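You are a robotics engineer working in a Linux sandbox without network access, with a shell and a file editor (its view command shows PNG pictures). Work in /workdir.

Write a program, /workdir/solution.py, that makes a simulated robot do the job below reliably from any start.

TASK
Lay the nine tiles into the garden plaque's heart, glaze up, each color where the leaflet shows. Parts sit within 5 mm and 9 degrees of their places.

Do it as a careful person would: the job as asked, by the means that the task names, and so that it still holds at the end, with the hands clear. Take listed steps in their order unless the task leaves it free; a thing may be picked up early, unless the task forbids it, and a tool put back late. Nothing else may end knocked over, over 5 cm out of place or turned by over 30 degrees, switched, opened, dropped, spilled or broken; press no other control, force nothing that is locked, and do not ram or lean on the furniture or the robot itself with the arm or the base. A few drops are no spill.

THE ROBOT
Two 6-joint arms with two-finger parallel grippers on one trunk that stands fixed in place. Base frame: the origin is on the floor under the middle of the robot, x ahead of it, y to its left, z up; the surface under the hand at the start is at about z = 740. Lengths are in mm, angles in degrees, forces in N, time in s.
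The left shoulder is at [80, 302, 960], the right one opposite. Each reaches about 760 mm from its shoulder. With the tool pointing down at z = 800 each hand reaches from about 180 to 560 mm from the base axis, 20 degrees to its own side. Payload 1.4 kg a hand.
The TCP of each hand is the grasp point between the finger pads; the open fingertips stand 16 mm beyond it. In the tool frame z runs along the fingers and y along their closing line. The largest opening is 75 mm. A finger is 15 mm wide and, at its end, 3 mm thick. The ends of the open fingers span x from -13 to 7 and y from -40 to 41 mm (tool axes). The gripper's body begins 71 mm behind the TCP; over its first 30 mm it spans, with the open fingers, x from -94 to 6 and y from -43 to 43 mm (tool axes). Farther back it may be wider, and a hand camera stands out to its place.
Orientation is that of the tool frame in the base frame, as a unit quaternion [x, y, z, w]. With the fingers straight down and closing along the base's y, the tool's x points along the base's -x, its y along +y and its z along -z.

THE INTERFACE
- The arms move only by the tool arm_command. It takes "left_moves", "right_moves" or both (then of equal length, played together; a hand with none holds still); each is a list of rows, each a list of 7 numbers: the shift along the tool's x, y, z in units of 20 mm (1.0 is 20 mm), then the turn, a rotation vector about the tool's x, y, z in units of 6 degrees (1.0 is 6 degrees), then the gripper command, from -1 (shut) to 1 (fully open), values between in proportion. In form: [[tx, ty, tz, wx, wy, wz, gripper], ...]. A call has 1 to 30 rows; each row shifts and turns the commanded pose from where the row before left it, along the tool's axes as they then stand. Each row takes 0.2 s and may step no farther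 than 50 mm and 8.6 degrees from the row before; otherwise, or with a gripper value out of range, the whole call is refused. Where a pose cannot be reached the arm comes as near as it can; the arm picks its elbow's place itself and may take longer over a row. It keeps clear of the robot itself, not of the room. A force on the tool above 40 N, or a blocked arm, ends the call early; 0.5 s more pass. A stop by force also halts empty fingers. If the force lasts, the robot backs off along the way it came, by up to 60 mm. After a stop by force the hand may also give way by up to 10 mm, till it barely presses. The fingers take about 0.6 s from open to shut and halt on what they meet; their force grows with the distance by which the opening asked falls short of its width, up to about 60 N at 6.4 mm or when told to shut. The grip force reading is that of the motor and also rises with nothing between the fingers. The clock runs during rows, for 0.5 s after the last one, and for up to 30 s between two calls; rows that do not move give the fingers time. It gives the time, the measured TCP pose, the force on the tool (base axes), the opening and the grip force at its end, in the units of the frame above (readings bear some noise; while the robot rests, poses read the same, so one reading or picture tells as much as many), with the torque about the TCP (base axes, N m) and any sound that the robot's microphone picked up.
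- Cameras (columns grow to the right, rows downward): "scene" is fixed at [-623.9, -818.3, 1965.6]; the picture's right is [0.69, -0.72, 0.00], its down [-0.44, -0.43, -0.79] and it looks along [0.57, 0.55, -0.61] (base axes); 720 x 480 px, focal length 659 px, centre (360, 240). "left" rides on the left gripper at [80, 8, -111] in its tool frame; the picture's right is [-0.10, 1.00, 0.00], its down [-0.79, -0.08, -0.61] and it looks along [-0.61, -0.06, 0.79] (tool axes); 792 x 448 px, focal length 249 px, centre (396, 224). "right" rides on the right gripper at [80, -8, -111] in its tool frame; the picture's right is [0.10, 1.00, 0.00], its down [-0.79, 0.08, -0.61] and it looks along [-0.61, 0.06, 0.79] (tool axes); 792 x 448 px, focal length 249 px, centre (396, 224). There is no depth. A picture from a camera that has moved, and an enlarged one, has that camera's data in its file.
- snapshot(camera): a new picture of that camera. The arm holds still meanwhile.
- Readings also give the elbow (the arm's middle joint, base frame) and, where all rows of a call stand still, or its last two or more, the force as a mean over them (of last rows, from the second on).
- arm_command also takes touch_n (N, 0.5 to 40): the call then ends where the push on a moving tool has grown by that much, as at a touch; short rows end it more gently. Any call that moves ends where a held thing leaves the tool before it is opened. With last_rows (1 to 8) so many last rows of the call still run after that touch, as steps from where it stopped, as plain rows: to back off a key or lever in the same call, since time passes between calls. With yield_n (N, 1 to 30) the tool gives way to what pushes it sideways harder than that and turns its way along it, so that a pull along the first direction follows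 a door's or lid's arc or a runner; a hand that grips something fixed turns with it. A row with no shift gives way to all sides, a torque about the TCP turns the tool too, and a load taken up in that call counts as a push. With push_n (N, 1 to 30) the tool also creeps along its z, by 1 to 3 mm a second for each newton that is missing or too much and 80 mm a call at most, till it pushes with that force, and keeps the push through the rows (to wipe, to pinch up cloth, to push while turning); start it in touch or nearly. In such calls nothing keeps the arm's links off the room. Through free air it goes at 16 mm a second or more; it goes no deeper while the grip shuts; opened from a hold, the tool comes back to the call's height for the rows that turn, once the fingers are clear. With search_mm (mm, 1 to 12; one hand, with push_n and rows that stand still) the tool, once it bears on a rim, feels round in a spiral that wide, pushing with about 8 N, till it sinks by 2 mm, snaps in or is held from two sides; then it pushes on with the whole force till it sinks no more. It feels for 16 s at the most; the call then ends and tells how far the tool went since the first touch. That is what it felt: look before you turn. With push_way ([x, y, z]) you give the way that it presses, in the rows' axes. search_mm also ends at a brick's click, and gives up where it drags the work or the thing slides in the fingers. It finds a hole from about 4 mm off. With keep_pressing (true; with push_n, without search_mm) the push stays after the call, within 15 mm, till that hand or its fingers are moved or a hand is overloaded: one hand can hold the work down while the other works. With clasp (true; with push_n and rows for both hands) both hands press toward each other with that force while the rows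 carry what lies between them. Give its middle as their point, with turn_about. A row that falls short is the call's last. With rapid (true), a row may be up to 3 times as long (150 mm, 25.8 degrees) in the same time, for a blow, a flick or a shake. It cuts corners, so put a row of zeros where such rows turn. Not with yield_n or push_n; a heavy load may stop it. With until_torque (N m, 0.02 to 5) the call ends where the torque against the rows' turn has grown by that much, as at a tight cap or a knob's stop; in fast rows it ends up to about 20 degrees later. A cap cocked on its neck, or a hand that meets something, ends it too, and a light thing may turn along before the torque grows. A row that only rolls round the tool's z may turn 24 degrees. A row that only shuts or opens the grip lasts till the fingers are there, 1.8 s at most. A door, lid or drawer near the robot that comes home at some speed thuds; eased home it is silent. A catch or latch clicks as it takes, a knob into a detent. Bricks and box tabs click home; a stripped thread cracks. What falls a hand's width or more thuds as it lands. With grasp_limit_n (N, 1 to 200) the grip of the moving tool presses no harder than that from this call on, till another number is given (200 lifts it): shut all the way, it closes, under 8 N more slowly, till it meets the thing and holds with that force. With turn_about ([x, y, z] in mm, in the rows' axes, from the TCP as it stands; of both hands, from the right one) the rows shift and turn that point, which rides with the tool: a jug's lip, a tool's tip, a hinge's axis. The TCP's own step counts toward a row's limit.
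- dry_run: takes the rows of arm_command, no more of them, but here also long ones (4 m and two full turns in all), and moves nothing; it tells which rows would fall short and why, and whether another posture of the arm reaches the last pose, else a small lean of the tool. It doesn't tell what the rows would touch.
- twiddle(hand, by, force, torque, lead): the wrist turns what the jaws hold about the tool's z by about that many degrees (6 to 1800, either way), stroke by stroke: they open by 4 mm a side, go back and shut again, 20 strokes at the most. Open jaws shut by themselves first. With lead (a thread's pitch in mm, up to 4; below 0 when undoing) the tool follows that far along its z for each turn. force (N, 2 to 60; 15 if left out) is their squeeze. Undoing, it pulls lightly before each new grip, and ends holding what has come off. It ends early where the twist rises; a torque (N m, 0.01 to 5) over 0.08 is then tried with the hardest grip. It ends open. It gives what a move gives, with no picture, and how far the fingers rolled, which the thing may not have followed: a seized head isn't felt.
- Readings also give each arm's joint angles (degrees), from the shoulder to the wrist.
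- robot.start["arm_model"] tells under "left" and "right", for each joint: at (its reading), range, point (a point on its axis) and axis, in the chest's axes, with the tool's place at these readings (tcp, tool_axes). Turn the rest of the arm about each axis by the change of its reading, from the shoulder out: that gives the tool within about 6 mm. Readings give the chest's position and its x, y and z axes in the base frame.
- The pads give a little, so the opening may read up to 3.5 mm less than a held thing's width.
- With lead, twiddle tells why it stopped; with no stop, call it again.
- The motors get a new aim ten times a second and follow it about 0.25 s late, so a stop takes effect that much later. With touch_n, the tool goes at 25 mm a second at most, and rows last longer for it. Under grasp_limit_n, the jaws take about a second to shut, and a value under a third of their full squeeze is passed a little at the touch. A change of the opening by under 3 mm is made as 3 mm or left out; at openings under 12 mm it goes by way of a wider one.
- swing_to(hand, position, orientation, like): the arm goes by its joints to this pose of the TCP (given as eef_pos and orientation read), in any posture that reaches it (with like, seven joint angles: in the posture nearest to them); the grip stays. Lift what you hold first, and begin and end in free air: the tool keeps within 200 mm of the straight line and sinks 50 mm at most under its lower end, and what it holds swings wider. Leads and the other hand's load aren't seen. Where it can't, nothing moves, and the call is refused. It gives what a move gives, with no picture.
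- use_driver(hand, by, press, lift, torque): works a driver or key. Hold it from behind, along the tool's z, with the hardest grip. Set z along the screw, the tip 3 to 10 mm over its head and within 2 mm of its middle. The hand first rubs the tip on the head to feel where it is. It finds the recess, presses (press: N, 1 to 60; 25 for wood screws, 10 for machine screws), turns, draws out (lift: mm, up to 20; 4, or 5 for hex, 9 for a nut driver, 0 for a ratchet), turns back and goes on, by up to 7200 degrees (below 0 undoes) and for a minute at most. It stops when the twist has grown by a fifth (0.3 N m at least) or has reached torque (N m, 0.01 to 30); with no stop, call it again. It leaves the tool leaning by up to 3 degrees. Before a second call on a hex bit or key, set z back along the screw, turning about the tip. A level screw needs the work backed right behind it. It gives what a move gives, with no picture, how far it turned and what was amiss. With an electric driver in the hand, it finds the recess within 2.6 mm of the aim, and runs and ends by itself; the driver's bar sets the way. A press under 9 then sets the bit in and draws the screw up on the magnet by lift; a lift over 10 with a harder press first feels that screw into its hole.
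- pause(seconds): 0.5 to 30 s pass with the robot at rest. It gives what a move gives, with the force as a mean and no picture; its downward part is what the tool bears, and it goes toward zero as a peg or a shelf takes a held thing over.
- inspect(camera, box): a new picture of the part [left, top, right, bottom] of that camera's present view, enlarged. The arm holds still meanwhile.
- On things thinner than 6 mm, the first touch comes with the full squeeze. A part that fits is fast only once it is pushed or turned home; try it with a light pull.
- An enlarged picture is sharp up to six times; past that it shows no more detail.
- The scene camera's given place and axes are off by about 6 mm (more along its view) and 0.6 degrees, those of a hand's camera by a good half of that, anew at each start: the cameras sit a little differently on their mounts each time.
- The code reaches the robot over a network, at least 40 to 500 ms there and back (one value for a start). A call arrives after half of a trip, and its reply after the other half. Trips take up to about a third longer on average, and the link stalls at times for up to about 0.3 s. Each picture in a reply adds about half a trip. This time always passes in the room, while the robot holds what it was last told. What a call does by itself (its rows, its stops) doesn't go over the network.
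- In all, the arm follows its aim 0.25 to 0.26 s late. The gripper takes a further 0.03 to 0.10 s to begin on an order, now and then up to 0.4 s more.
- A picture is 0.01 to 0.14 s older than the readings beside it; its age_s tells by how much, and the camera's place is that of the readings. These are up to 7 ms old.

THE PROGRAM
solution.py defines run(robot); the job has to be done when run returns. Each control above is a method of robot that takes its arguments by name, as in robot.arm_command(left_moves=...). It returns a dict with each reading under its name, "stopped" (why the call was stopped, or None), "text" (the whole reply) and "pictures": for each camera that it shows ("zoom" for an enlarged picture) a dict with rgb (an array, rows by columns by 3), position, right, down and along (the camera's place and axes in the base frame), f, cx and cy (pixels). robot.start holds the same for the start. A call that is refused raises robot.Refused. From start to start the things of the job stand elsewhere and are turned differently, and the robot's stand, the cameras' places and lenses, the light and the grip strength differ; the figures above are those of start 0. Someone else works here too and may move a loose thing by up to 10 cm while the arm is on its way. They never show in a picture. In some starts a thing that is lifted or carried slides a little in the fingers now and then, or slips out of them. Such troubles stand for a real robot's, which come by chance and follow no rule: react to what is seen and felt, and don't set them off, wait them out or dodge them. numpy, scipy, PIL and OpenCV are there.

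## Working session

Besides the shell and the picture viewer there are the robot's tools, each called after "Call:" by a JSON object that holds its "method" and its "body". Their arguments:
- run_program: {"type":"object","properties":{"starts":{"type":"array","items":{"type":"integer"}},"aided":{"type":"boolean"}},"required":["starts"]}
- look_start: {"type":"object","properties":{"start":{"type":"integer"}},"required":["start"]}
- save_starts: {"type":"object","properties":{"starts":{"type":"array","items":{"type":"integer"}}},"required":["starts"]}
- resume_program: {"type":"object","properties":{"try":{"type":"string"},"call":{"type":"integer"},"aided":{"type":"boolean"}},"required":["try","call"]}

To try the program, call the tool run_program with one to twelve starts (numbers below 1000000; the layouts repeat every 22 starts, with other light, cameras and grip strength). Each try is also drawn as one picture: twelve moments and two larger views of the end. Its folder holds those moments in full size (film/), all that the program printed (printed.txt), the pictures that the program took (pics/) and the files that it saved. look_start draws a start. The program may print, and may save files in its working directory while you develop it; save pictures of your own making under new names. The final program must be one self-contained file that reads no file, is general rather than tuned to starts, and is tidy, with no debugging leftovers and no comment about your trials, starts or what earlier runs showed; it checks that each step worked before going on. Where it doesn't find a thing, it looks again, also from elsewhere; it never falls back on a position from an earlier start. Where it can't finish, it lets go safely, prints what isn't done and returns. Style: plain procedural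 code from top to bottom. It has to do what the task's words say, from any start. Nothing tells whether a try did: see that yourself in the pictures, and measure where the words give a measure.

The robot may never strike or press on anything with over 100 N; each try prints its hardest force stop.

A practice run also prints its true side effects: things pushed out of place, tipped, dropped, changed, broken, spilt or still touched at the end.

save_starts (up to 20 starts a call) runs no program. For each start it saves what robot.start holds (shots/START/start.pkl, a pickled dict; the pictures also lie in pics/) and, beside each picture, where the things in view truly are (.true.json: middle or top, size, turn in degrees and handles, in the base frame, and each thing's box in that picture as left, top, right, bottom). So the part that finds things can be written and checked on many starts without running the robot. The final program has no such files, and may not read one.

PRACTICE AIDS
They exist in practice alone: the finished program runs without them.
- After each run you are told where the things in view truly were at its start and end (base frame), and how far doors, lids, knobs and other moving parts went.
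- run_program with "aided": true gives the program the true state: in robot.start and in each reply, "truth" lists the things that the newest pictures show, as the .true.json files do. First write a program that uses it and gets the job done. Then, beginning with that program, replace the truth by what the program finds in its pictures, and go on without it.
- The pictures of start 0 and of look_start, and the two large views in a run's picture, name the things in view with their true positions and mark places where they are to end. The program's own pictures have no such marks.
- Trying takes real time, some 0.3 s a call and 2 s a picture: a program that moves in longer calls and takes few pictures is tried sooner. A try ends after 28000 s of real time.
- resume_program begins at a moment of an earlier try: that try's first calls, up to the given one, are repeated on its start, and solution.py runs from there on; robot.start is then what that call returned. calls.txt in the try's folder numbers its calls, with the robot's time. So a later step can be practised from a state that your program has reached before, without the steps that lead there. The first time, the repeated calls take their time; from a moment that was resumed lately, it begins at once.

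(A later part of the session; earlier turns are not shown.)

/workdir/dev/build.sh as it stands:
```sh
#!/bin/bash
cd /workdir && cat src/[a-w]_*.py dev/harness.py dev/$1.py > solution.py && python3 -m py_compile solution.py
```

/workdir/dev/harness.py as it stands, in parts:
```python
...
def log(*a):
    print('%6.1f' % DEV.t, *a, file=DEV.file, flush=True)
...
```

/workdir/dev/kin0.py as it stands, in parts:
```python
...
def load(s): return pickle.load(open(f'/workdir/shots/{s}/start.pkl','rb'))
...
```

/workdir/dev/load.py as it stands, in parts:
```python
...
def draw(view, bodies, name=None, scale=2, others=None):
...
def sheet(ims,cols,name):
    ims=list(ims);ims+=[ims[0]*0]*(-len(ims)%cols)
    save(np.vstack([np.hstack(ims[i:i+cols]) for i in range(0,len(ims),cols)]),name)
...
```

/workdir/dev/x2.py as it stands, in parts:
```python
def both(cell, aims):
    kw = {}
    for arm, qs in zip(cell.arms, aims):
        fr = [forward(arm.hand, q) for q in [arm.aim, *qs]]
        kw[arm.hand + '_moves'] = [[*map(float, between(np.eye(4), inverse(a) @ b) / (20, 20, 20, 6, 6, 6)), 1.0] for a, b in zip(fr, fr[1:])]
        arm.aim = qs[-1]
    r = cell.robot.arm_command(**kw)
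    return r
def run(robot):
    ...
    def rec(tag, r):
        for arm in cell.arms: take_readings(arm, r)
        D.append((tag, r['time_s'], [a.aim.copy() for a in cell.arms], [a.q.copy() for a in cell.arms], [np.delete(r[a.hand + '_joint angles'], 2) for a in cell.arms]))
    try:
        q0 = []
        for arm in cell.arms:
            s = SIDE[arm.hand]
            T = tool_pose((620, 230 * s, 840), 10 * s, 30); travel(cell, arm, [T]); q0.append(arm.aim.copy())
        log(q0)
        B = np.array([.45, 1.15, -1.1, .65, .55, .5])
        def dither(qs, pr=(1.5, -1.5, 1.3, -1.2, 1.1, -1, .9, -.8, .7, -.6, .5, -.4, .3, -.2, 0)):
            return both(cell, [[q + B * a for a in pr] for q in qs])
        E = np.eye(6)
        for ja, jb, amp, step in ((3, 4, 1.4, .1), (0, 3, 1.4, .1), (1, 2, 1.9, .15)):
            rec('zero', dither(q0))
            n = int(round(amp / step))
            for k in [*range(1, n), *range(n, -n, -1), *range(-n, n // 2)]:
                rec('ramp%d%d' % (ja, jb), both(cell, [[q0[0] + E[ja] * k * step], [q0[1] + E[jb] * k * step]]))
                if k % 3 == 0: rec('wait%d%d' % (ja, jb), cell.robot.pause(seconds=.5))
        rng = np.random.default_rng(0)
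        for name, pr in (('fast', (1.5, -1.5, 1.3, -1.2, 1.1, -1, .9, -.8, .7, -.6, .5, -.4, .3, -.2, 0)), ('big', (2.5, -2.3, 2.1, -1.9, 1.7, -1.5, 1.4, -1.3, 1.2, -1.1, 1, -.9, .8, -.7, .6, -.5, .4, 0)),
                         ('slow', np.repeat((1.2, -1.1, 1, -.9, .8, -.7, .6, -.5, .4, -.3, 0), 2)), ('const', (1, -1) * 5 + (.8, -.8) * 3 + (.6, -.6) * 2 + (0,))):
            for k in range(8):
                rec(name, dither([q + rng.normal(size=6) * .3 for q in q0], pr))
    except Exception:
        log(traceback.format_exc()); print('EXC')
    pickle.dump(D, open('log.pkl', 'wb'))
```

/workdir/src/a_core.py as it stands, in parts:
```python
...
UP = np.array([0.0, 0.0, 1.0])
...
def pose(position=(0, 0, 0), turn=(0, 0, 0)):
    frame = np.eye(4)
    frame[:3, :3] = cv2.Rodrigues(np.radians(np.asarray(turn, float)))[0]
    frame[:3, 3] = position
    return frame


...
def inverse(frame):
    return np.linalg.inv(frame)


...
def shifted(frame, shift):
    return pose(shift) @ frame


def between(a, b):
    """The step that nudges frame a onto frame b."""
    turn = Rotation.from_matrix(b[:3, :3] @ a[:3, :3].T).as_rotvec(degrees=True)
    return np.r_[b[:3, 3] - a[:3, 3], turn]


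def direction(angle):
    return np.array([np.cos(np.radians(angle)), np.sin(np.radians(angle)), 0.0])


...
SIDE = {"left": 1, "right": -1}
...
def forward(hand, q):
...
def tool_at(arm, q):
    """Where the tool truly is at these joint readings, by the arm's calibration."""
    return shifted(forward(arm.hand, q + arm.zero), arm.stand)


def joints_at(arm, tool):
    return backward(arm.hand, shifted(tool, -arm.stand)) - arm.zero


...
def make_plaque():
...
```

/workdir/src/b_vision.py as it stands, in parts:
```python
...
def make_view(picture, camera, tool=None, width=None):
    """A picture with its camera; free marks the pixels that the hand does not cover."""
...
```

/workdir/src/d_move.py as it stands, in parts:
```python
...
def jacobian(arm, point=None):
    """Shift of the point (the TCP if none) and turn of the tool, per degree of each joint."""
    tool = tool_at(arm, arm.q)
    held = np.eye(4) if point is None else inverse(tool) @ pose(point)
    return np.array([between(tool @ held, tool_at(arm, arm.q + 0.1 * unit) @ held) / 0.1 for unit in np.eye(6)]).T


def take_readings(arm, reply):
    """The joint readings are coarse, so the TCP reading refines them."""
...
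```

```bash
cd /workdir/dev && cat > plot.py <<'E'
import numpy as np,cv2
def plot(series,w=520,h=260,title='',ylim=None):
    im=np.full((h,w,3),255,np.uint8)
    X=np.concatenate([s[0] for s in series]);Y=np.concatenate([s[1] for s in series])
    x0,x1=X.min(),X.max();y0,y1=ylim or (Y.min(),Y.max())
    f=lambda x,y:(int(30+(x-x0)/(x1-x0+1e-9)*(w-40)),int(h-15-(y-y0)/(y1-y0+1e-9)*(h-30)))
    st=10**np.floor(np.log10((y1-y0)/2));st*= 2 if (y1-y0)/st>10 else .5 if (y1-y0)/st<4 else 1
    for y in np.arange(np.ceil(y0/st)*st,y1,st):
        cv2.line(im,f(x0,y),f(x1,y),(225,225,225));cv2.putText(im,'%g'%round(y,3),(0,f(x0,y)[1]+3),0,.33,(0,0,0))
    for (x,y),c in zip(series,[(0,0,0),(255,0,0),(0,0,255),(0,160,0),(200,0,200),(0,180,180),(200,140,0)]):
        p=[f(a,b) for a,b in zip(x,y)]
        for a,b in zip(p,p[1:]): cv2.line(im,a,b,c,1,cv2.LINE_AA)
        for a in p: cv2.circle(im,a,1,c,-1)
    cv2.putText(im,title,(35,12),0,.45,(0,0,0));return im
E
cat > t7.py <<'E'
exec(open('load.py').read());from plot import plot
ims=[]
for s in(3,10):
    D=pickle.load(open(f'/workdir/runs/009_start{s}/log.pkl','rb'))
    for tag,js in(('34',(3,4)),('03',(0,3)),('12',(1,2))):
        d=[x for x in D if x[0].endswith(tag)]
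        for a,j in enumerate(js):
            t=np.array([x[1] for x in d]);A=np.array([x[2][a] for x in d]);Q=np.array([x[3][a] for x in d])
            oth=[k for k in (1,2,3) if k!=j][:2]
            ims.append(plot([(t,A[:,j]-A[0,j]),(t,Q[:,j]-A[0,j])]+[(t,Q[:,k]-A[0,k]) for k in oth],title=f'start {s} arm {a} joint {j+1}'))
    for name in('zero','fast','big','slow','const'):
        for a in(0,1):
            E=np.array([x[3][a]-x[2][a] for x in D if x[0]==name]);print(s,name,a,E.mean(0),E.std(0))
sheet(ims,3,'f1')
E
python3 t7.py
```

```text
3 zero 0 [-0.07 -0.04  0.39 -0.2  -0.13 -0.1 ] [0.05 0.14 0.16 0.09 0.1  0.05]
3 zero 1 [-0.03  0.29 -0.31  0.13 -0.14 -0.13] [0.05 0.18 0.1  0.04 0.05 0.08]
3 fast 0 [-0.07 -0.08  0.53 -0.29 -0.09 -0.01] [0.03 0.22 0.42 0.38 0.12 0.09]
3 fast 1 [ 0.02  0.19 -0.14  0.04 -0.1  -0.1 ] [0.07 0.15 0.37 0.31 0.06 0.07]
3 big 0 [-0.02  0.2   0.14 -0.09 -0.07 -0.04] [0.07 0.16 0.38 0.26 0.1  0.05]
3 big 1 [ 0.04  0.07 -0.1   0.15 -0.07  0.01] [0.09 0.27 0.36 0.29 0.08 0.09]
3 slow 0 [-0.04  0.17  0.23 -0.22 -0.01 -0.08] [0.03 0.1  0.31 0.25 0.08 0.06]
3 slow 1 [ 0.02 -0.    0.28 -0.08 -0.07  0.09] [0.05 0.15 0.47 0.32 0.06 0.09]
3 const 0 [-0.13  0.06  0.58 -0.35 -0.21 -0.27] [0.1  0.2  0.35 0.26 0.1  0.07]
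3 const 1 [-0.13  0.1   0.33 -0.03 -0.16 -0.16] [0.06 0.22 0.38 0.32 0.08 0.1 ]
10 zero 0 [-0.01 -0.03  0.12  0.06 -0.   -0.1 ] [0.04 0.15 0.14 0.12 0.05 0.05]
10 zero 1 [-0.01  0.18  0.08  0.09  0.04 -0.04] [0.01 0.07 0.18 0.14 0.   0.08]
10 fast 0 [-0.01  0.16 -0.01  0.02 -0.01 -0.13] [0.06 0.15 0.22 0.22 0.06 0.1 ]
10 fast 1 [-0.01  0.18  0.12 -0.01 -0.01 -0.07] [0.06 0.11 0.32 0.24 0.08 0.14]
10 big 0 [-0.03  0.22 -0.06  0.15 -0.1  -0.13] [0.04 0.19 0.37 0.18 0.08 0.06]
10 big 1 [-0.06  0.06  0.07  0.13 -0.12 -0.14] [0.05 0.14 0.33 0.25 0.08 0.09]
10 slow 0 [-0.05  0.41 -0.11 -0.01 -0.11 -0.05] [0.08 0.12 0.36 0.26 0.12 0.09]
10 slow 1 [-0.02 -0.11  0.41 -0.06 -0.09 -0.02] [0.06 0.09 0.27 0.16 0.12 0.11]
10 const 0 [-0.08  0.1   0.32 -0.13 -0.11 -0.26] [0.05 0.12 0.28 0.27 0.11 0.08]
10 const 1 [-0.11 -0.1   0.23  0.12 -0.14 -0.18] [0.05 0.12 0.13 0.11 0.12 0.12]
```

View /workdir/tmp/f1.png

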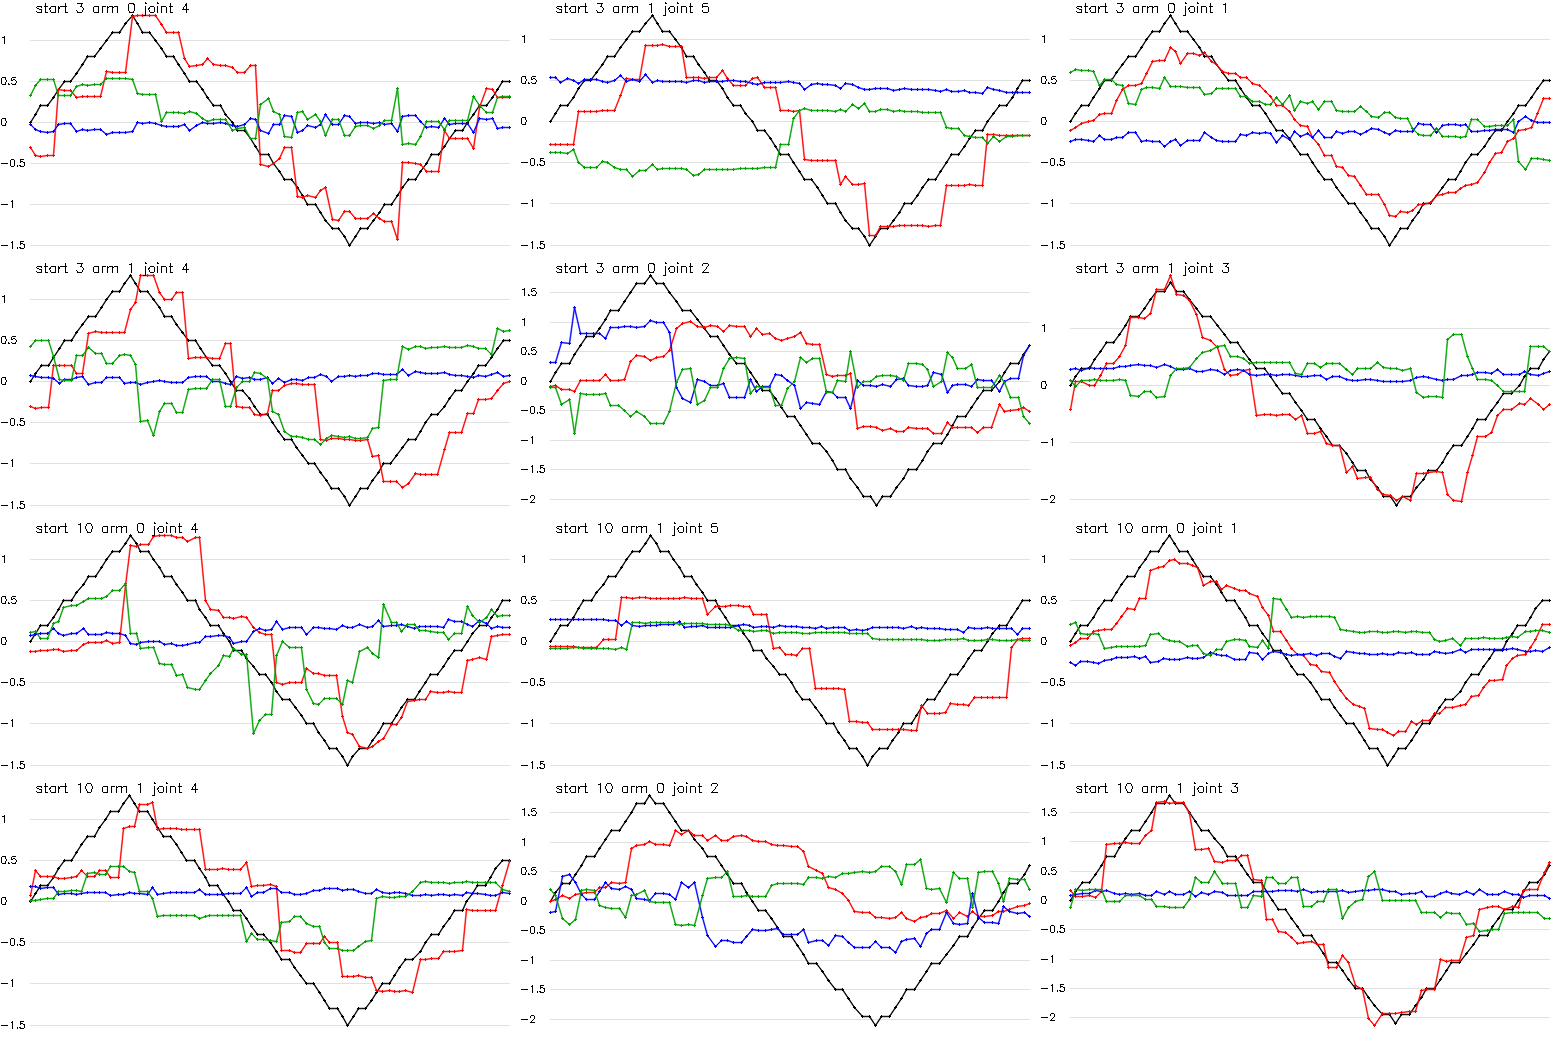

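```bash
cd /workdir/dev && python3 - <<'E'
s=open('x2.py').read()
s=s.replace("[np.delete(r[a.hand + '_joint angles'], 2) for a in cell.arms]))","[(jacobian(a) / np.array([1000, 1000, 1000, 57.3, 57.3, 57.3])[:, None] * 57.3).T @ np.r_[r[a.hand + '_ft_force'], r[a.hand + '_ft_torque']] for a in cell.arms]))")
a=s.index("        for ja, jb, amp");b=s.index("    except")
s=s[:a]+'''        rec('zero', dither(q0))
        for k in range(15): rec('pause', cell.robot.pause(seconds=1))
        for k in range(20): rec('still', both(cell, [[q] * 3 for q in q0]))
        for k in range(20): rec('roll', both(cell, [[q + E[5] * (k % 2)] * 3 for q in q0]))
        for ja, jb, amp, step in ((3, 4, 1.4, .1), (1, 2, 1.9, .15)):
            rec('zero', dither(q0))
            n = int(round(amp / step))
            for k in [*range(1, n), *range(n, -n, -1), *range(-n, n // 2)]:
                rec('ramp%d%d' % (ja, jb), both(cell, [[q0[0] + E[ja] * k * step] * 4, [q0[1] + E[jb] * k * step] * 4]))
        log(cell.robot.dry_run(left_moves=[[0,0,0,0,0,0,1]])['text'])
'''+s[b:]
open('x3.py','w').write(s)
E
./build.sh x3
```

```text
(no output)
```

Call:
{"method": "run_program", "body": {"starts": [3]}}

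```text
start 3: the program ran to its end; ended at 291 s after 180 calls; force stops 0; side effects: none; picture: runs/010_start3/film.png
truly, at the start (base frame, mm): teal mosaic tile middle [562.0, 161.0, 747.0], turned 89.0 degrees; orange mosaic tile middle [560.0, 329.0, 747.0], turned 66.0 degrees; green mosaic tile middle [321.0, 184.0, 747.0], turned -86.0 degrees; yellow mosaic tile middle [752.0, 206.0, 747.0], turned -123.0 degrees; pink mosaic tile middle [455.0, 347.0, 747.0], turned -41.0 degrees; blue mosaic tile middle [337.0, -144.0, 747.0], turned 107.0 degrees; red mosaic tile middle [545.0, -374.0, 747.0], turned 2.0 degrees; purple mosaic tile middle [512.0, -268.0, 747.0], turned 89.0 degrees; white mosaic tile middle [760.0, -371.0, 747.0], turned 59.0 degrees; green candle jar middle [515.0, -665.0, 771.0], turned -90.0 degrees; purple candle jar middle [565.0, -580.0, 771.0], turned -90.0 degrees
truly, at the end (base frame, mm): teal mosaic tile middle [562.0, 161.0, 747.0], turned 89.0 degrees; orange mosaic tile middle [560.0, 329.0, 747.0], turned 66.0 degrees; green mosaic tile middle [321.0, 184.0, 747.0], turned -86.0 degrees; yellow mosaic tile middle [752.0, 206.0, 747.0], turned -123.0 degrees; pink mosaic tile middle [455.0, 347.0, 747.0], turned -41.0 degrees; blue mosaic tile middle [337.0, -144.0, 747.0], turned 107.0 degrees; red mosaic tile middle [545.0, -374.0, 747.0], turned 2.0 degrees; purple mosaic tile middle [512.0, -268.0, 747.0], turned 89.0 degrees; white mosaic tile middle [760.0, -371.0, 747.0], turned 59.0 degrees; garden plaque middle [565.0, -50.0, 749.0], turned -90.0 degrees; leaflet middle [821.0, -104.0, 873.0], turned -92.0 degrees; purple candle jar middle [565.0, -580.0, 771.0], turned -90.0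 degrees
```

```bash
cd /workdir/dev && cat > t8.py <<'E'
exec(open('load.py').read());from plot import plot
ims=[]
D=pickle.load(open(f'/workdir/runs/010_start3/log.pkl','rb'))
t=np.arange(len(D))
for j in range(5):
    for a in(0,1):
        A=np.array([x[2][a] for x in D]);Q=np.array([x[3][a] for x in D]);T=np.array([x[4][a] for x in D])
        k=[80,80,80,20,20][j]/57.3
        ims.append(plot([(t,A[:,j]-A[0,j]),(t,Q[:,j]-A[0,j]),(t,-T[:,j]/k),(t,A[:,j]-Q[:,j])][:3],w=780,h=220,title=f'arm {a} joint {j+1}: aim, green/blue=q, torque'))
        print(j,a,np.polyfit(A[:,j]-Q[:,j],-T[:,j],1)*57.3,np.corrcoef(A[:,j]-Q[:,j],-T[:,j])[0,1].round(2))
sheet(ims,2,'f1')
E
python3 t8.py; tail -5 ../runs/010_start3/log.txt
```

```text
0 0 [-40.9    3.55] -0.11
0 1 [-64.52   0.25] -0.16
1 0 [10.85 -6.84] 0.14
1 1 [-31.22 -13.56] -0.1
2 0 [-32.23 -10.57] -0.13
2 1 [ 37.69 -13.41] 0.2
3 0 [42.6  -5.04] 0.27
3 1 [61.88  4.86] 0.32
4 0 [ 4.91 -0.21] 0.14
4 1 [6.17 0.19] 0.29
   9.0 [array([ 8.58, 55.22, 57.58, 38.51, 99.17, 16.23]), array([ 8.58, 55.22, 57.58, 38.51, 99.17, 16.23])]
 290.4 every row is in reach
```

View /workdir/tmp/f1.png

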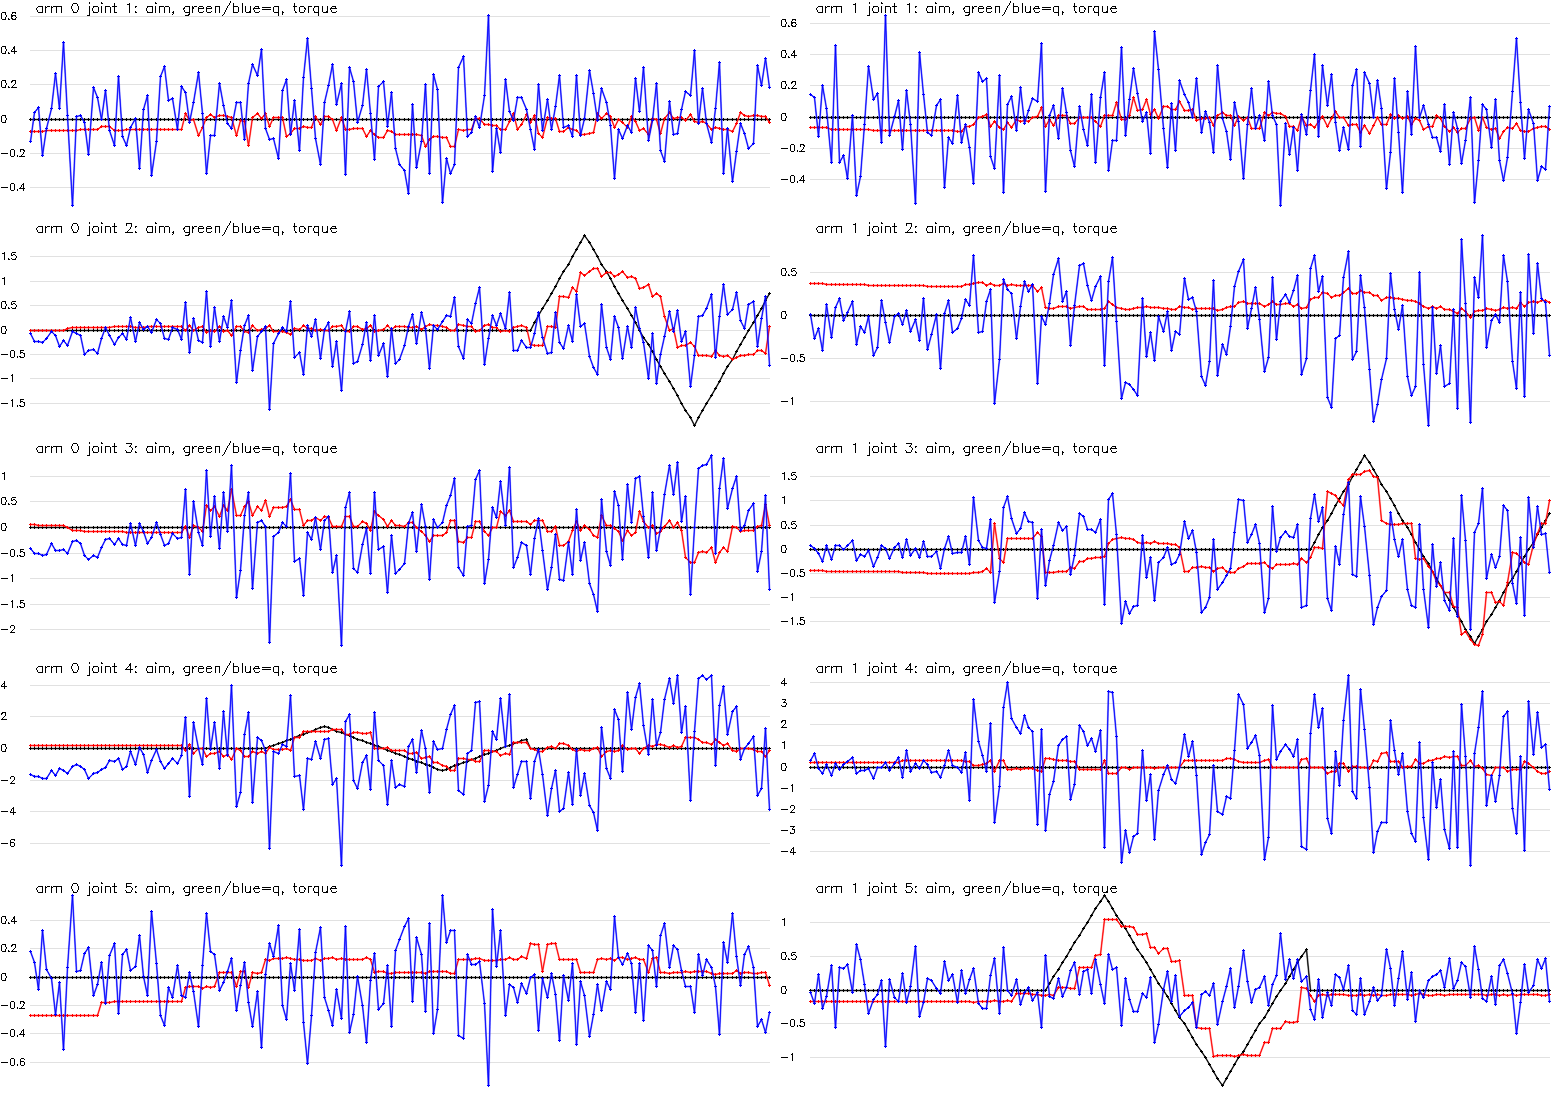

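```bash
cd /workdir/dev && python3 - <<'E'
s=open('x3.py').read()
s=s.replace("def both(cell, aims):\n    kw = {}","def both(cell, aims, **kw):")
a=s.index("        for k in range(15)");b=s.index("    except")
s=s[:a]+'''        n = 12
        for name, amp in (('tiny', 1e-4), ('small', .02), ('tenth', .15), ('one', 1)):
            for k in range(n): rec(name, both(cell, [[q + E[5] * (k % 2) * amp] * 2 for q in q0]))
        for k in range(n): rec('one+tiny', both(cell, [[q + E[5] * ((k % 2) + i * 1e-3) for i in range(7)] for q in q0]))
        for k in range(n): rec('one+small', both(cell, [[q + E[5] * ((k % 2) + i % 2 * .05) for i in range(7)] for q in q0]))
        for k in range(n): rec('rapid', both(cell, [[q + E[5] * (k % 2)] * 2 for q in q0], rapid=True))
        for k in range(n): rec('touch', both(cell, [[q + E[5] * (k % 2)] * 2 for q in q0], touch_n=30))
        for k in range(n): rec('five', both(cell, [[q + E[5] * (k % 2) * 6] * 2 for q in q0]))
        for k in range(n):
            for a, q in zip(cell.arms, q0):
                a.aim = q + E[5] * (k % 2); T = forward(a.hand, a.aim)
                r = cell.robot.swing_to(hand=a.hand, position=T[:3, 3].tolist(), orientation=Rotation.from_matrix(T[:3, :3]).as_quat().tolist(), like=np.insert(a.aim, 2, 0).tolist())
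            rec('swing', r)
        log(r['text'])
'''+s[b:]
open('x4.py','w').write(s)
E
./build.sh x4
```

```text
(no output)
```

Call:
{"method": "run_program", "body": {"starts": [3]}}

```text
start 3: the program ran to its end; ended at 189 s after 135 calls; force stops 0; side effects: none; picture: runs/011_start3/film.png
truly, at the start (base frame, mm): teal mosaic tile middle [562.0, 161.0, 747.0], turned 89.0 degrees; orange mosaic tile middle [560.0, 329.0, 747.0], turned 66.0 degrees; green mosaic tile middle [321.0, 184.0, 747.0], turned -86.0 degrees; yellow mosaic tile middle [752.0, 206.0, 747.0], turned -123.0 degrees; pink mosaic tile middle [455.0, 347.0, 747.0], turned -41.0 degrees; blue mosaic tile middle [337.0, -144.0, 747.0], turned 107.0 degrees; red mosaic tile middle [545.0, -374.0, 747.0], turned 2.0 degrees; purple mosaic tile middle [512.0, -268.0, 747.0], turned 89.0 degrees; white mosaic tile middle [760.0, -371.0, 747.0], turned 59.0 degrees; green candle jar middle [515.0, -665.0, 771.0], turned -90.0 degrees; purple candle jar middle [565.0, -580.0, 771.0], turned -90.0 degrees
truly, at the end (base frame, mm): teal mosaic tile middle [562.0, 161.0, 747.0], turned 89.0 degrees; orange mosaic tile middle [560.0, 329.0, 747.0], turned 66.0 degrees; green mosaic tile middle [321.0, 184.0, 747.0], turned -86.0 degrees; yellow mosaic tile middle [752.0, 206.0, 747.0], turned -123.0 degrees; pink mosaic tile middle [455.0, 347.0, 747.0], turned -41.0 degrees; blue mosaic tile middle [337.0, -144.0, 747.0], turned 107.0 degrees; red mosaic tile middle [545.0, -374.0, 747.0], turned 2.0 degrees; purple mosaic tile middle [512.0, -268.0, 747.0], turned 89.0 degrees; white mosaic tile middle [760.0, -371.0, 747.0], turned 59.0 degrees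; garden plaque middle [565.0, -50.0, 749.0], turned -90.0 degrees; leaflet middle [821.0, -104.0, 873.0], turned -92.0 degrees; purple candle jar middle [565.0, -580.0, 771.0], turned -90.0 degrees
```

```bash
cd /workdir/dev && cat > t8.py <<'E'
exec(open('load.py').read());from plot import plot
ims=[]
D=pickle.load(open(f'/workdir/runs/011_start3/log.pkl','rb'))
t=np.arange(len(D))
for a,h in enumerate(SIDE):
    A=np.array([x[2][a] for x in D]);Q=np.array([x[3][a] for x in D])
    X=np.array([between(forward(h,x),forward(h,y)) for x,y in zip(A,Q)])
    ims.append(plot([(t,(Q-A)[:,j]) for j in range(5)],w=780,h=330,title=f'arm {a} joints k r b g m'))
    ims.append(plot([(t,X[:,j]) for j in range(3)],w=780,h=330,title=f'arm {a} x k,y r,z b'))
    for name in dict.fromkeys(x[0] for x in D):
        m=[x[0]==name for x in D]
        if sum(m)>1: print(a,name,np.diff((Q-A)[m],axis=0).std(0),X[m].std(0)[:3], np.diff([x[1] for x in D if x[0]==name]).mean().round(1))
sheet(ims,2,'f1')
E
python3 t8.py; tail -25 ../runs/011_start3/log.txt | grep -v "^right_\|^left_"
```

```text
0 tiny [0.   0.01 0.01 0.   0.   0.  ] [0.05 0.05 0.06] 1.2
0 small [0.01 0.02 0.04 0.03 0.   0.02] [0.15 0.08 0.13] 1.2
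0 tenth [0.03 0.01 0.03 0.01 0.01 0.15] [0.11 0.31 0.11] 1.2
0 one [0.08 0.07 0.14 0.2  0.08 0.62] [0.36 0.39 0.11] 1.2
0 one+tiny [0.08 0.09 0.25 0.33 0.1  0.61] [0.34 0.28 0.44] 2.2
0 one+small [0.04 0.08 0.24 0.19 0.04 0.5 ] [0.45 0.33 0.67] 2.2
0 rapid [0.06 0.07 0.18 0.25 0.08 0.63] [0.26 0.35 0.25] 1.2
0 touch [0.06 0.05 0.2  0.28 0.06 0.6 ] [0.68 0.66 0.65] 1.2
0 five [0.08 0.08 0.17 0.27 0.07 0.74] [0.29 0.46 0.24] 1.2
0 swing [0.06 0.07 0.14 0.2  0.05 0.61] [0.24 0.34 0.14] 2.0
1 tiny [0.   0.01 0.02 0.01 0.   0.  ] [0.11 0.06 0.05] 1.2
1 small [0.02 0.01 0.02 0.01 0.01 0.02] [0.13 0.28 0.07] 1.2
1 tenth [0.03 0.03 0.05 0.02 0.01 0.12] [0.11 0.23 0.11] 1.2
1 one [0.05 0.04 0.16 0.29 0.01 0.54] [0.55 0.42 0.95] 1.2
1 one+tiny [0.04 0.01 0.07 0.13 0.01 0.57] [0.24 0.31 0.25] 2.2
1 one+small [0.05 0.03 0.19 0.22 0.06 0.59] [0.42 0.38 0.75] 2.2
1 rapid [0.08 0.02 0.05 0.06 0.06 0.63] [0.4  0.56 0.33] 1.2
1 touch [0.04 0.03 0.07 0.18 0.05 0.61] [0.5  0.43 0.48] 1.2
1 five [0.04 0.05 0.1  0.18 0.03 0.79] [0.58 0.35 0.67] 1.2
1 swing [0.07 0.07 0.08 0.28 0.07 0.65] [0.63 0.67 0.44] 2.0
   9.2 [array([ 8.58, 55.22, 57.58, 38.51, 99.17, 16.23]), array([ 8.58, 55.22, 57.58, 38.51, 99.17, 16.23])]
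 188.4 time_s: 188.4
chest position: [-0.0, 0.2, 960.0]
chest axes: [[1.0, 0.0, 0.0], [0.0, 1.0, 0.0], [0.0, 0.0, 1.0]]
```

View /workdir/tmp/f1.png

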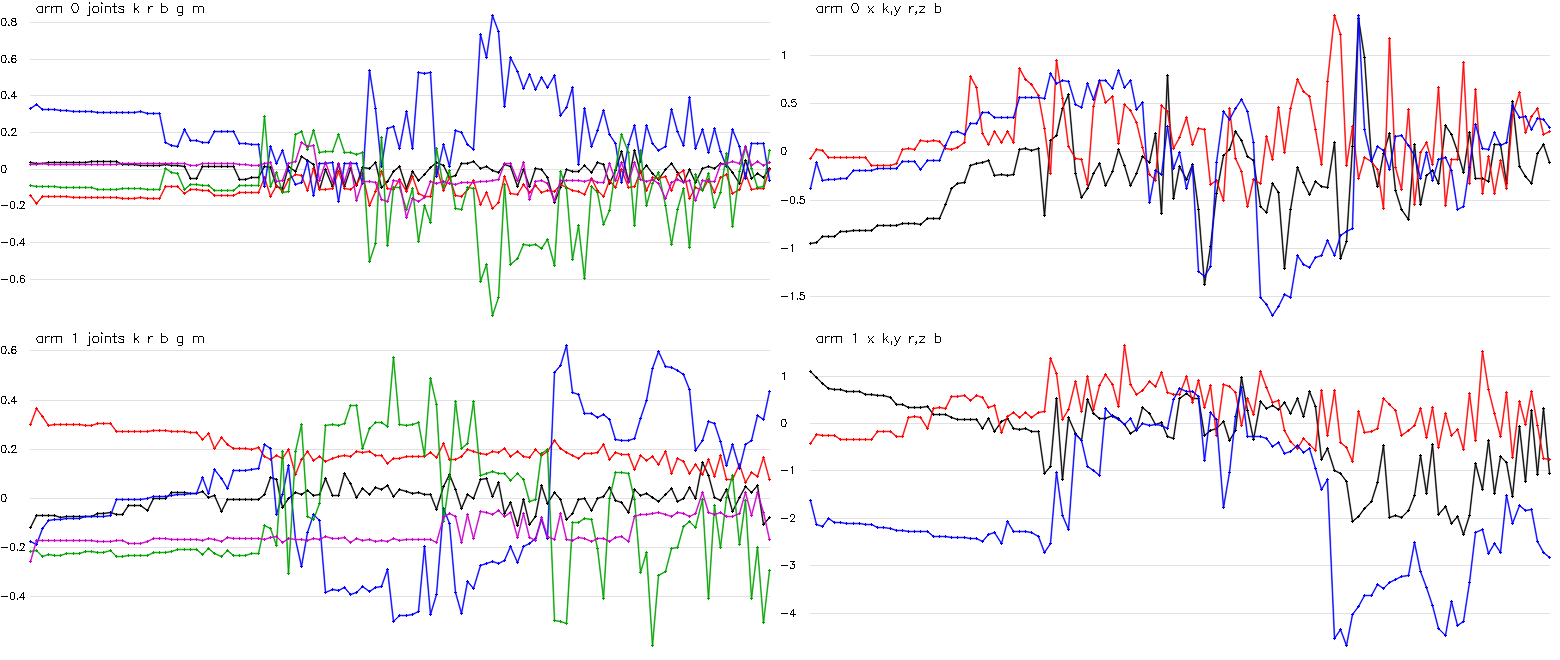

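```bash
cd /workdir/dev && python3 - <<'E'
s=open('x4.py').read()
a=s.index("        B = np.array");b=s.index("    except")
s=s[:a]+'''        rng = np.random.default_rng(0); E = np.eye(6); base = []
        for arm in cell.arms: base.append(tool_at(arm, arm.aim))
        laws = {'ik': (None, 0, .8), 'ik+sh': (None, 1, .8), '14+sh': ((1, 0, 0, 1, 0, 1), 1, .8), '145': ((.3, 0, 0, 1, 1, 1), 0, .8), '145+sh': ((.3, 0, 0, 1, 1, 1), 1, .8), '145+sh.5': ((.3, 0, 0, 1, 1, 1), 1, .5), '1345+sh': ((.3, 0, .5, 1, 1, 1), 1, .7)}
        for trial in range(4):
            for name, (W, sh, gain) in laws.items():
                d = [direction(rng.uniform(0, 360)) for a in cell.arms]
                T = [shifted(b, 4 * x) for b, x in zip(base, d)]
                r = both(cell, [[joints_at(a, shifted(t, z * UP)) for z in (15, 25, 20, 12, 6, 0, -3, -5, -2, 0)] for a, t in zip(cell.arms, T)])
                for a in cell.arms: take_readings(a, r)
                out = [[], []]
                for k in range(8):
                    aims = []
                    for i, a in enumerate(cell.arms):
                        e = between(tool_at(a, a.q), base[i]); out[i].append(np.r_[e[:3] @ d[i], e[:3] @ np.cross(UP, d[i]), e[2:]])
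                        J = jacobian(a)
                        if W is None: dq = np.linalg.solve(J, e * (1, 1, 0, 0, 0, 1))
                        else:
                            Jr = J[[0, 1, 5]]; w = np.diag(W); dq = w @ Jr.T @ np.linalg.solve(Jr @ w @ Jr.T, e[[0, 1, 5]])
                        q = a.aim + gain * dq
                        aims.append([q + E[5] * x for x in (1, -1, .7, 0)] if sh else [q] * 4)
                    if k < 7:
                        r = both(cell, aims)
                        for a in cell.arms: take_readings(a, r)
                D.append((name, np.array(out)))
'''+s[b:]
open('x5.py','w').write(s)
E
./build.sh x5
```

```text
(no output)
```

Call:
{"method": "run_program", "body": {"starts": [3,10,17]}}

```text
start 3: the program ran to its end; ended at 400 s after 226 calls; force stops 0; side effects: none; picture: runs/012_start3/film.png
truly, at the start (base frame, mm): teal mosaic tile middle [562.0, 161.0, 747.0], turned 89.0 degrees; orange mosaic tile middle [560.0, 329.0, 747.0], turned 66.0 degrees; green mosaic tile middle [321.0, 184.0, 747.0], turned -86.0 degrees; yellow mosaic tile middle [752.0, 206.0, 747.0], turned -123.0 degrees; pink mosaic tile middle [455.0, 347.0, 747.0], turned -41.0 degrees; blue mosaic tile middle [337.0, -144.0, 747.0], turned 107.0 degrees; red mosaic tile middle [545.0, -374.0, 747.0], turned 2.0 degrees; purple mosaic tile middle [512.0, -268.0, 747.0], turned 89.0 degrees; white mosaic tile middle [760.0, -371.0, 747.0], turned 59.0 degrees; green candle jar middle [515.0, -665.0, 771.0], turned -90.0 degrees; purple candle jar middle [565.0, -580.0, 771.0], turned -90.0 degrees
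truly, at the end (base frame, mm): teal mosaic tile middle [562.0, 161.0, 747.0], turned 89.0 degrees; orange mosaic tile middle [560.0, 329.0, 747.0], turned 66.0 degrees; green mosaic tile middle [321.0, 184.0, 747.0], turned -86.0 degrees; yellow mosaic tile middle [752.0, 206.0, 747.0], turned -123.0 degrees; pink mosaic tile middle [455.0, 347.0, 747.0], turned -41.0 degrees; blue mosaic tile middle [337.0, -144.0, 747.0], turned 107.0 degrees; red mosaic tile middle [545.0, -374.0, 747.0], turned 2.0 degrees; purple mosaic tile middle [512.0, -268.0, 747.0], turned 89.0 degrees; white mosaic tile middle [760.0, -371.0, 747.0], turned 59.0 degrees; garden plaque middle [565.0, -50.0, 749.0], turned -90.0 degrees; leaflet middle [821.0, -104.0, 873.0], turned -92.0 degrees; purple candle jar middle [565.0, -580.0, 771.0], turned -90.0 degrees

start 10: the program ran to its end; ended at 356 s after 226 calls; force stops 0; side effects: none; picture: runs/012_start10/film.png
truly, at the start (base frame, mm): teal mosaic tile middle [390.0, 77.0, 747.0], turned -95.0 degrees; orange mosaic tile middle [421.0, 197.0, 747.0], turned 173.0 degrees; green mosaic tile middle [622.0, 102.0, 747.0], turned -87.0 degrees; yellow mosaic tile middle [352.0, -148.0, 747.0], turned -140.0 degrees; pink mosaic tile middle [457.0, 276.0, 747.0], turned -25.0 degrees; blue mosaic tile middle [503.0, -373.0, 747.0], turned -12.0 degrees; red mosaic tile middle [392.0, -505.0, 747.0], turned 157.0 degrees; purple mosaic tile middle [560.0, -288.0, 747.0], turned -163.0 degrees; white mosaic tile middle [516.0, -525.0, 747.0], turned -34.0 degrees; garden plaque middle [515.0, -100.0, 749.0], turned -90.0 degrees; purple candle jar middle [515.0, -630.0, 771.0], turned -90.0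 degrees
truly, at the end (base frame, mm): teal mosaic tile middle [390.0, 77.0, 747.0], turned -95.0 degrees; orange mosaic tile middle [421.0, 197.0, 747.0], turned 173.0 degrees; green mosaic tile middle [622.0, 102.0, 747.0], turned -87.0 degrees; yellow mosaic tile middle [352.0, -148.0, 747.0], turned -140.0 degrees; pink mosaic tile middle [457.0, 276.0, 747.0], turned -25.0 degrees; blue mosaic tile middle [503.0, -373.0, 747.0], turned -12.0 degrees; red mosaic tile middle [392.0, -505.0, 747.0], turned 157.0 degrees; purple mosaic tile middle [560.0, -288.0, 747.0], turned -163.0 degrees; white mosaic tile middle [516.0, -525.0, 747.0], turned -34.0 degrees; garden plaque middle [515.0, -100.0, 749.0], turned -90.0 degrees; leaflet middle [788.0, -37.0, 873.0], turned -91.0 degrees; purple candle jar middle [515.0, -630.0, 771.0], turned -90.0 degrees

start 17: the program ran to its end; ended at 410 s after 226 calls; force stops 0; side effects: none; picture: runs/012_start17/film.png
truly, at the start (base frame, mm): teal mosaic tile middle [563.0, 151.0, 747.0], turned 37.0 degrees; orange mosaic tile middle [403.0, 151.0, 747.0], turned 44.0 degrees; green mosaic tile middle [721.0, 204.0, 747.0], turned -102.0 degrees; yellow mosaic tile middle [443.0, 241.0, 747.0], turned -91.0 degrees; pink mosaic tile middle [724.0, 319.0, 747.0], turned 101.0 degrees; blue mosaic tile middle [374.0, -276.0, 747.0], turned -71.0 degrees; red mosaic tile middle [530.0, -335.0, 747.0], turned 61.0 degrees; purple mosaic tile middle [573.0, -227.0, 747.0], turned -146.0 degrees; white mosaic tile middle [353.0, -390.0, 747.0], turned 59.0 degrees; garden plaque middle [515.0, -50.0, 749.0], turned -90.0 degrees
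truly, at the end (base frame, mm): teal mosaic tile middle [563.0, 151.0, 747.0], turned 37.0 degrees; orange mosaic tile middle [403.0, 151.0, 747.0], turned 44.0 degrees; green mosaic tile middle [721.0, 204.0, 747.0], turned -102.0 degrees; yellow mosaic tile middle [443.0, 241.0, 747.0], turned -91.0 degrees; pink mosaic tile middle [724.0, 319.0, 747.0], turned 101.0 degrees; blue mosaic tile middle [374.0, -276.0, 747.0], turned -71.0 degrees; red mosaic tile middle [530.0, -335.0, 747.0], turned 61.0 degrees; purple mosaic tile middle [573.0, -227.0, 747.0], turned -146.0 degrees; white mosaic tile middle [353.0, -390.0, 747.0], turned 59.0 degrees; leaflet middle [783.0, -136.0, 873.0], turned -88.0 degrees; garden plaque middle [515.0, -50.0, 749.0], turned -90.0 degrees; purple candle jar middle [515.0, -580.0, 771.0], turned -90.0 degrees; blue candle jar middle [560.0, -665.0, 771.0], turned -90.0 degrees
```

```bash
cd /workdir/dev && cat > t9.py <<'E'
exec(open('load.py').read())
D=sum([pickle.load(open(f,'rb')) for f in glob.glob('/workdir/runs/012_start*/log.pkl')],[])
for name in dict.fromkeys(x[0] for x in D):
    X=np.concatenate([x[1] for x in D if x[0]==name])
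    H=np.hypot(X[...,0],X[...,1]);ok=(H<.7)&(abs(X[...,5])<.7)
    print('%9s'%name,'rms',np.sqrt((H**2).mean(0)),'reached',np.maximum.accumulate(ok,1).mean(0)[2:],'over',np.percentile(X[...,0].max(1),[50,90]),'dz',(X[:,-1,2]-X[:,0,2]).std().round(1),'tilt',np.hypot(X[:,-1,3],X[:,-1,4]).mean().round(2))
X=np.concatenate([x[1] for x in D]);print(X[:,0].mean(0),X[:,0].std(0))
E
python3 t9.py
```

```text
       ik rms [6.53 4.02 2.2  1.37 1.22 1.24 1.11 0.97] reached [0.08 0.25 0.46 0.54 0.67 0.79] over [0.58 1.19] dz 4.5 tilt 0.46
    ik+sh rms [6.08 3.14 1.89 1.11 1.19 0.9  0.86 0.99] reached [0.12 0.33 0.46 0.75 0.92 0.96] over [1.14 2.35] dz 7.0 tilt 0.32
    14+sh rms [5.01 2.66 1.69 0.84 0.89 0.85 1.09 0.73] reached [0.38 0.67 0.75 0.83 0.88 0.96] over [1.2 2.8] dz 2.3 tilt 0.64
      145 rms [5.8  3.85 2.02 1.28 1.   1.21 0.54 0.67] reached [0.08 0.33 0.58 0.88 0.92 1.  ] over [1.06 3.2 ] dz 2.4 tilt 0.81
   145+sh rms [7.4  4.27 1.61 1.2  0.84 0.99 0.69 0.78] reached [0.17 0.5  0.58 0.75 0.92 0.92] over [0.86 1.72] dz 2.4 tilt 1.07
 145+sh.5 rms [7.05 5.65 4.13 3.01 2.08 1.45 0.92 0.95] reached [0.04 0.08 0.17 0.29 0.62 0.75] over [0.2  1.01] dz 2.9 tilt 1.05
  1345+sh rms [7.34 5.09 2.85 1.63 0.98 1.01 1.04 0.66] reached [0.04 0.17 0.38 0.62 0.83 0.96] over [0.78 1.8 ] dz 4.3 tilt 1.05
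[-4.34 -0.18  0.38 -0.04  0.16 -0.01] [3.42 3.43 5.01 0.26 0.53 0.14]
```

```bash
cd /workdir/dev && cat >> load.py <<'E'
def load_run(d):
    R=pickle.load(open(glob.glob(f'/workdir/runs/{d}/log.pkl')[0],'rb'));R['arms']={a['hand']:Record(**a) for a in R['arms']};return R
def view_of(R,i,final=True):
    e=R['looks'][i];arm=R['arms'][e['hand']]
    cam=tool_at(arm,e['q'])@arm.mount if final else e['camera']
    return make_view(dict(rgb=cv2.imdecode(e['png'],1),f=e['f'],cx=e['centre'][0]+.5,cy=e['centre'][1]+.5),cam,cam@inverse(arm.mount if final else e['mount']),e['width'])
E
cat > t10.py <<'E'
exec(open('load.py').read())
ims=[]
for s in(3,10,17,21):
    R=load_run(f'008_start{s}')
    for h,arm in R['arms'].items():
        for q,seen in arm.sightings:
            g=between(tool_at(arm,q),R['poses']['plaque']@seen@inverse(arm.mount))
            i=[k for k,e in enumerate(R['looks']) if np.allclose(e['q'],q)][0]
            if abs(g/(1,1,1,.3,.3,.3)).max()>2.5:
                print(s,h,i,q,g)
                v=view_of(R,i);P=make_plaque();P.pose=R['poses']['plaque'];v.camera=P.pose@seen;ims.append(draw(v,[P],scale=1))
sheet(ims[:4],2,'f1')
E
python3 t10.py
```

```text
3 right 13 [ 36.32  58.89  33.98  69.48 112.69  63.4 ] [ -9.47  -8.29 -15.13  -1.85   2.85  -0.22]
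10 left 2 [ 39.99   0.46 119.79  13.51  86.1   -0.5 ] [ 0.65  0.87 -3.07 -0.01 -0.23  0.12]
10 left 3 [ 49.92  60.68  31.59  69.3  110.7   63.2 ] [ -5.98  10.39 -19.39   3.     2.8    0.1 ]
10 left 4 [38.97 55.62 49.81 37.9  87.41  4.4 ] [ 1.15 -2.64  3.9  -0.07 -0.32 -0.03]
10 left 5 [ 34.97  61.22  33.3   60.49  70.81 -34.1 ] [-4.49  0.57  1.18  0.29 -0.06  0.15]
```

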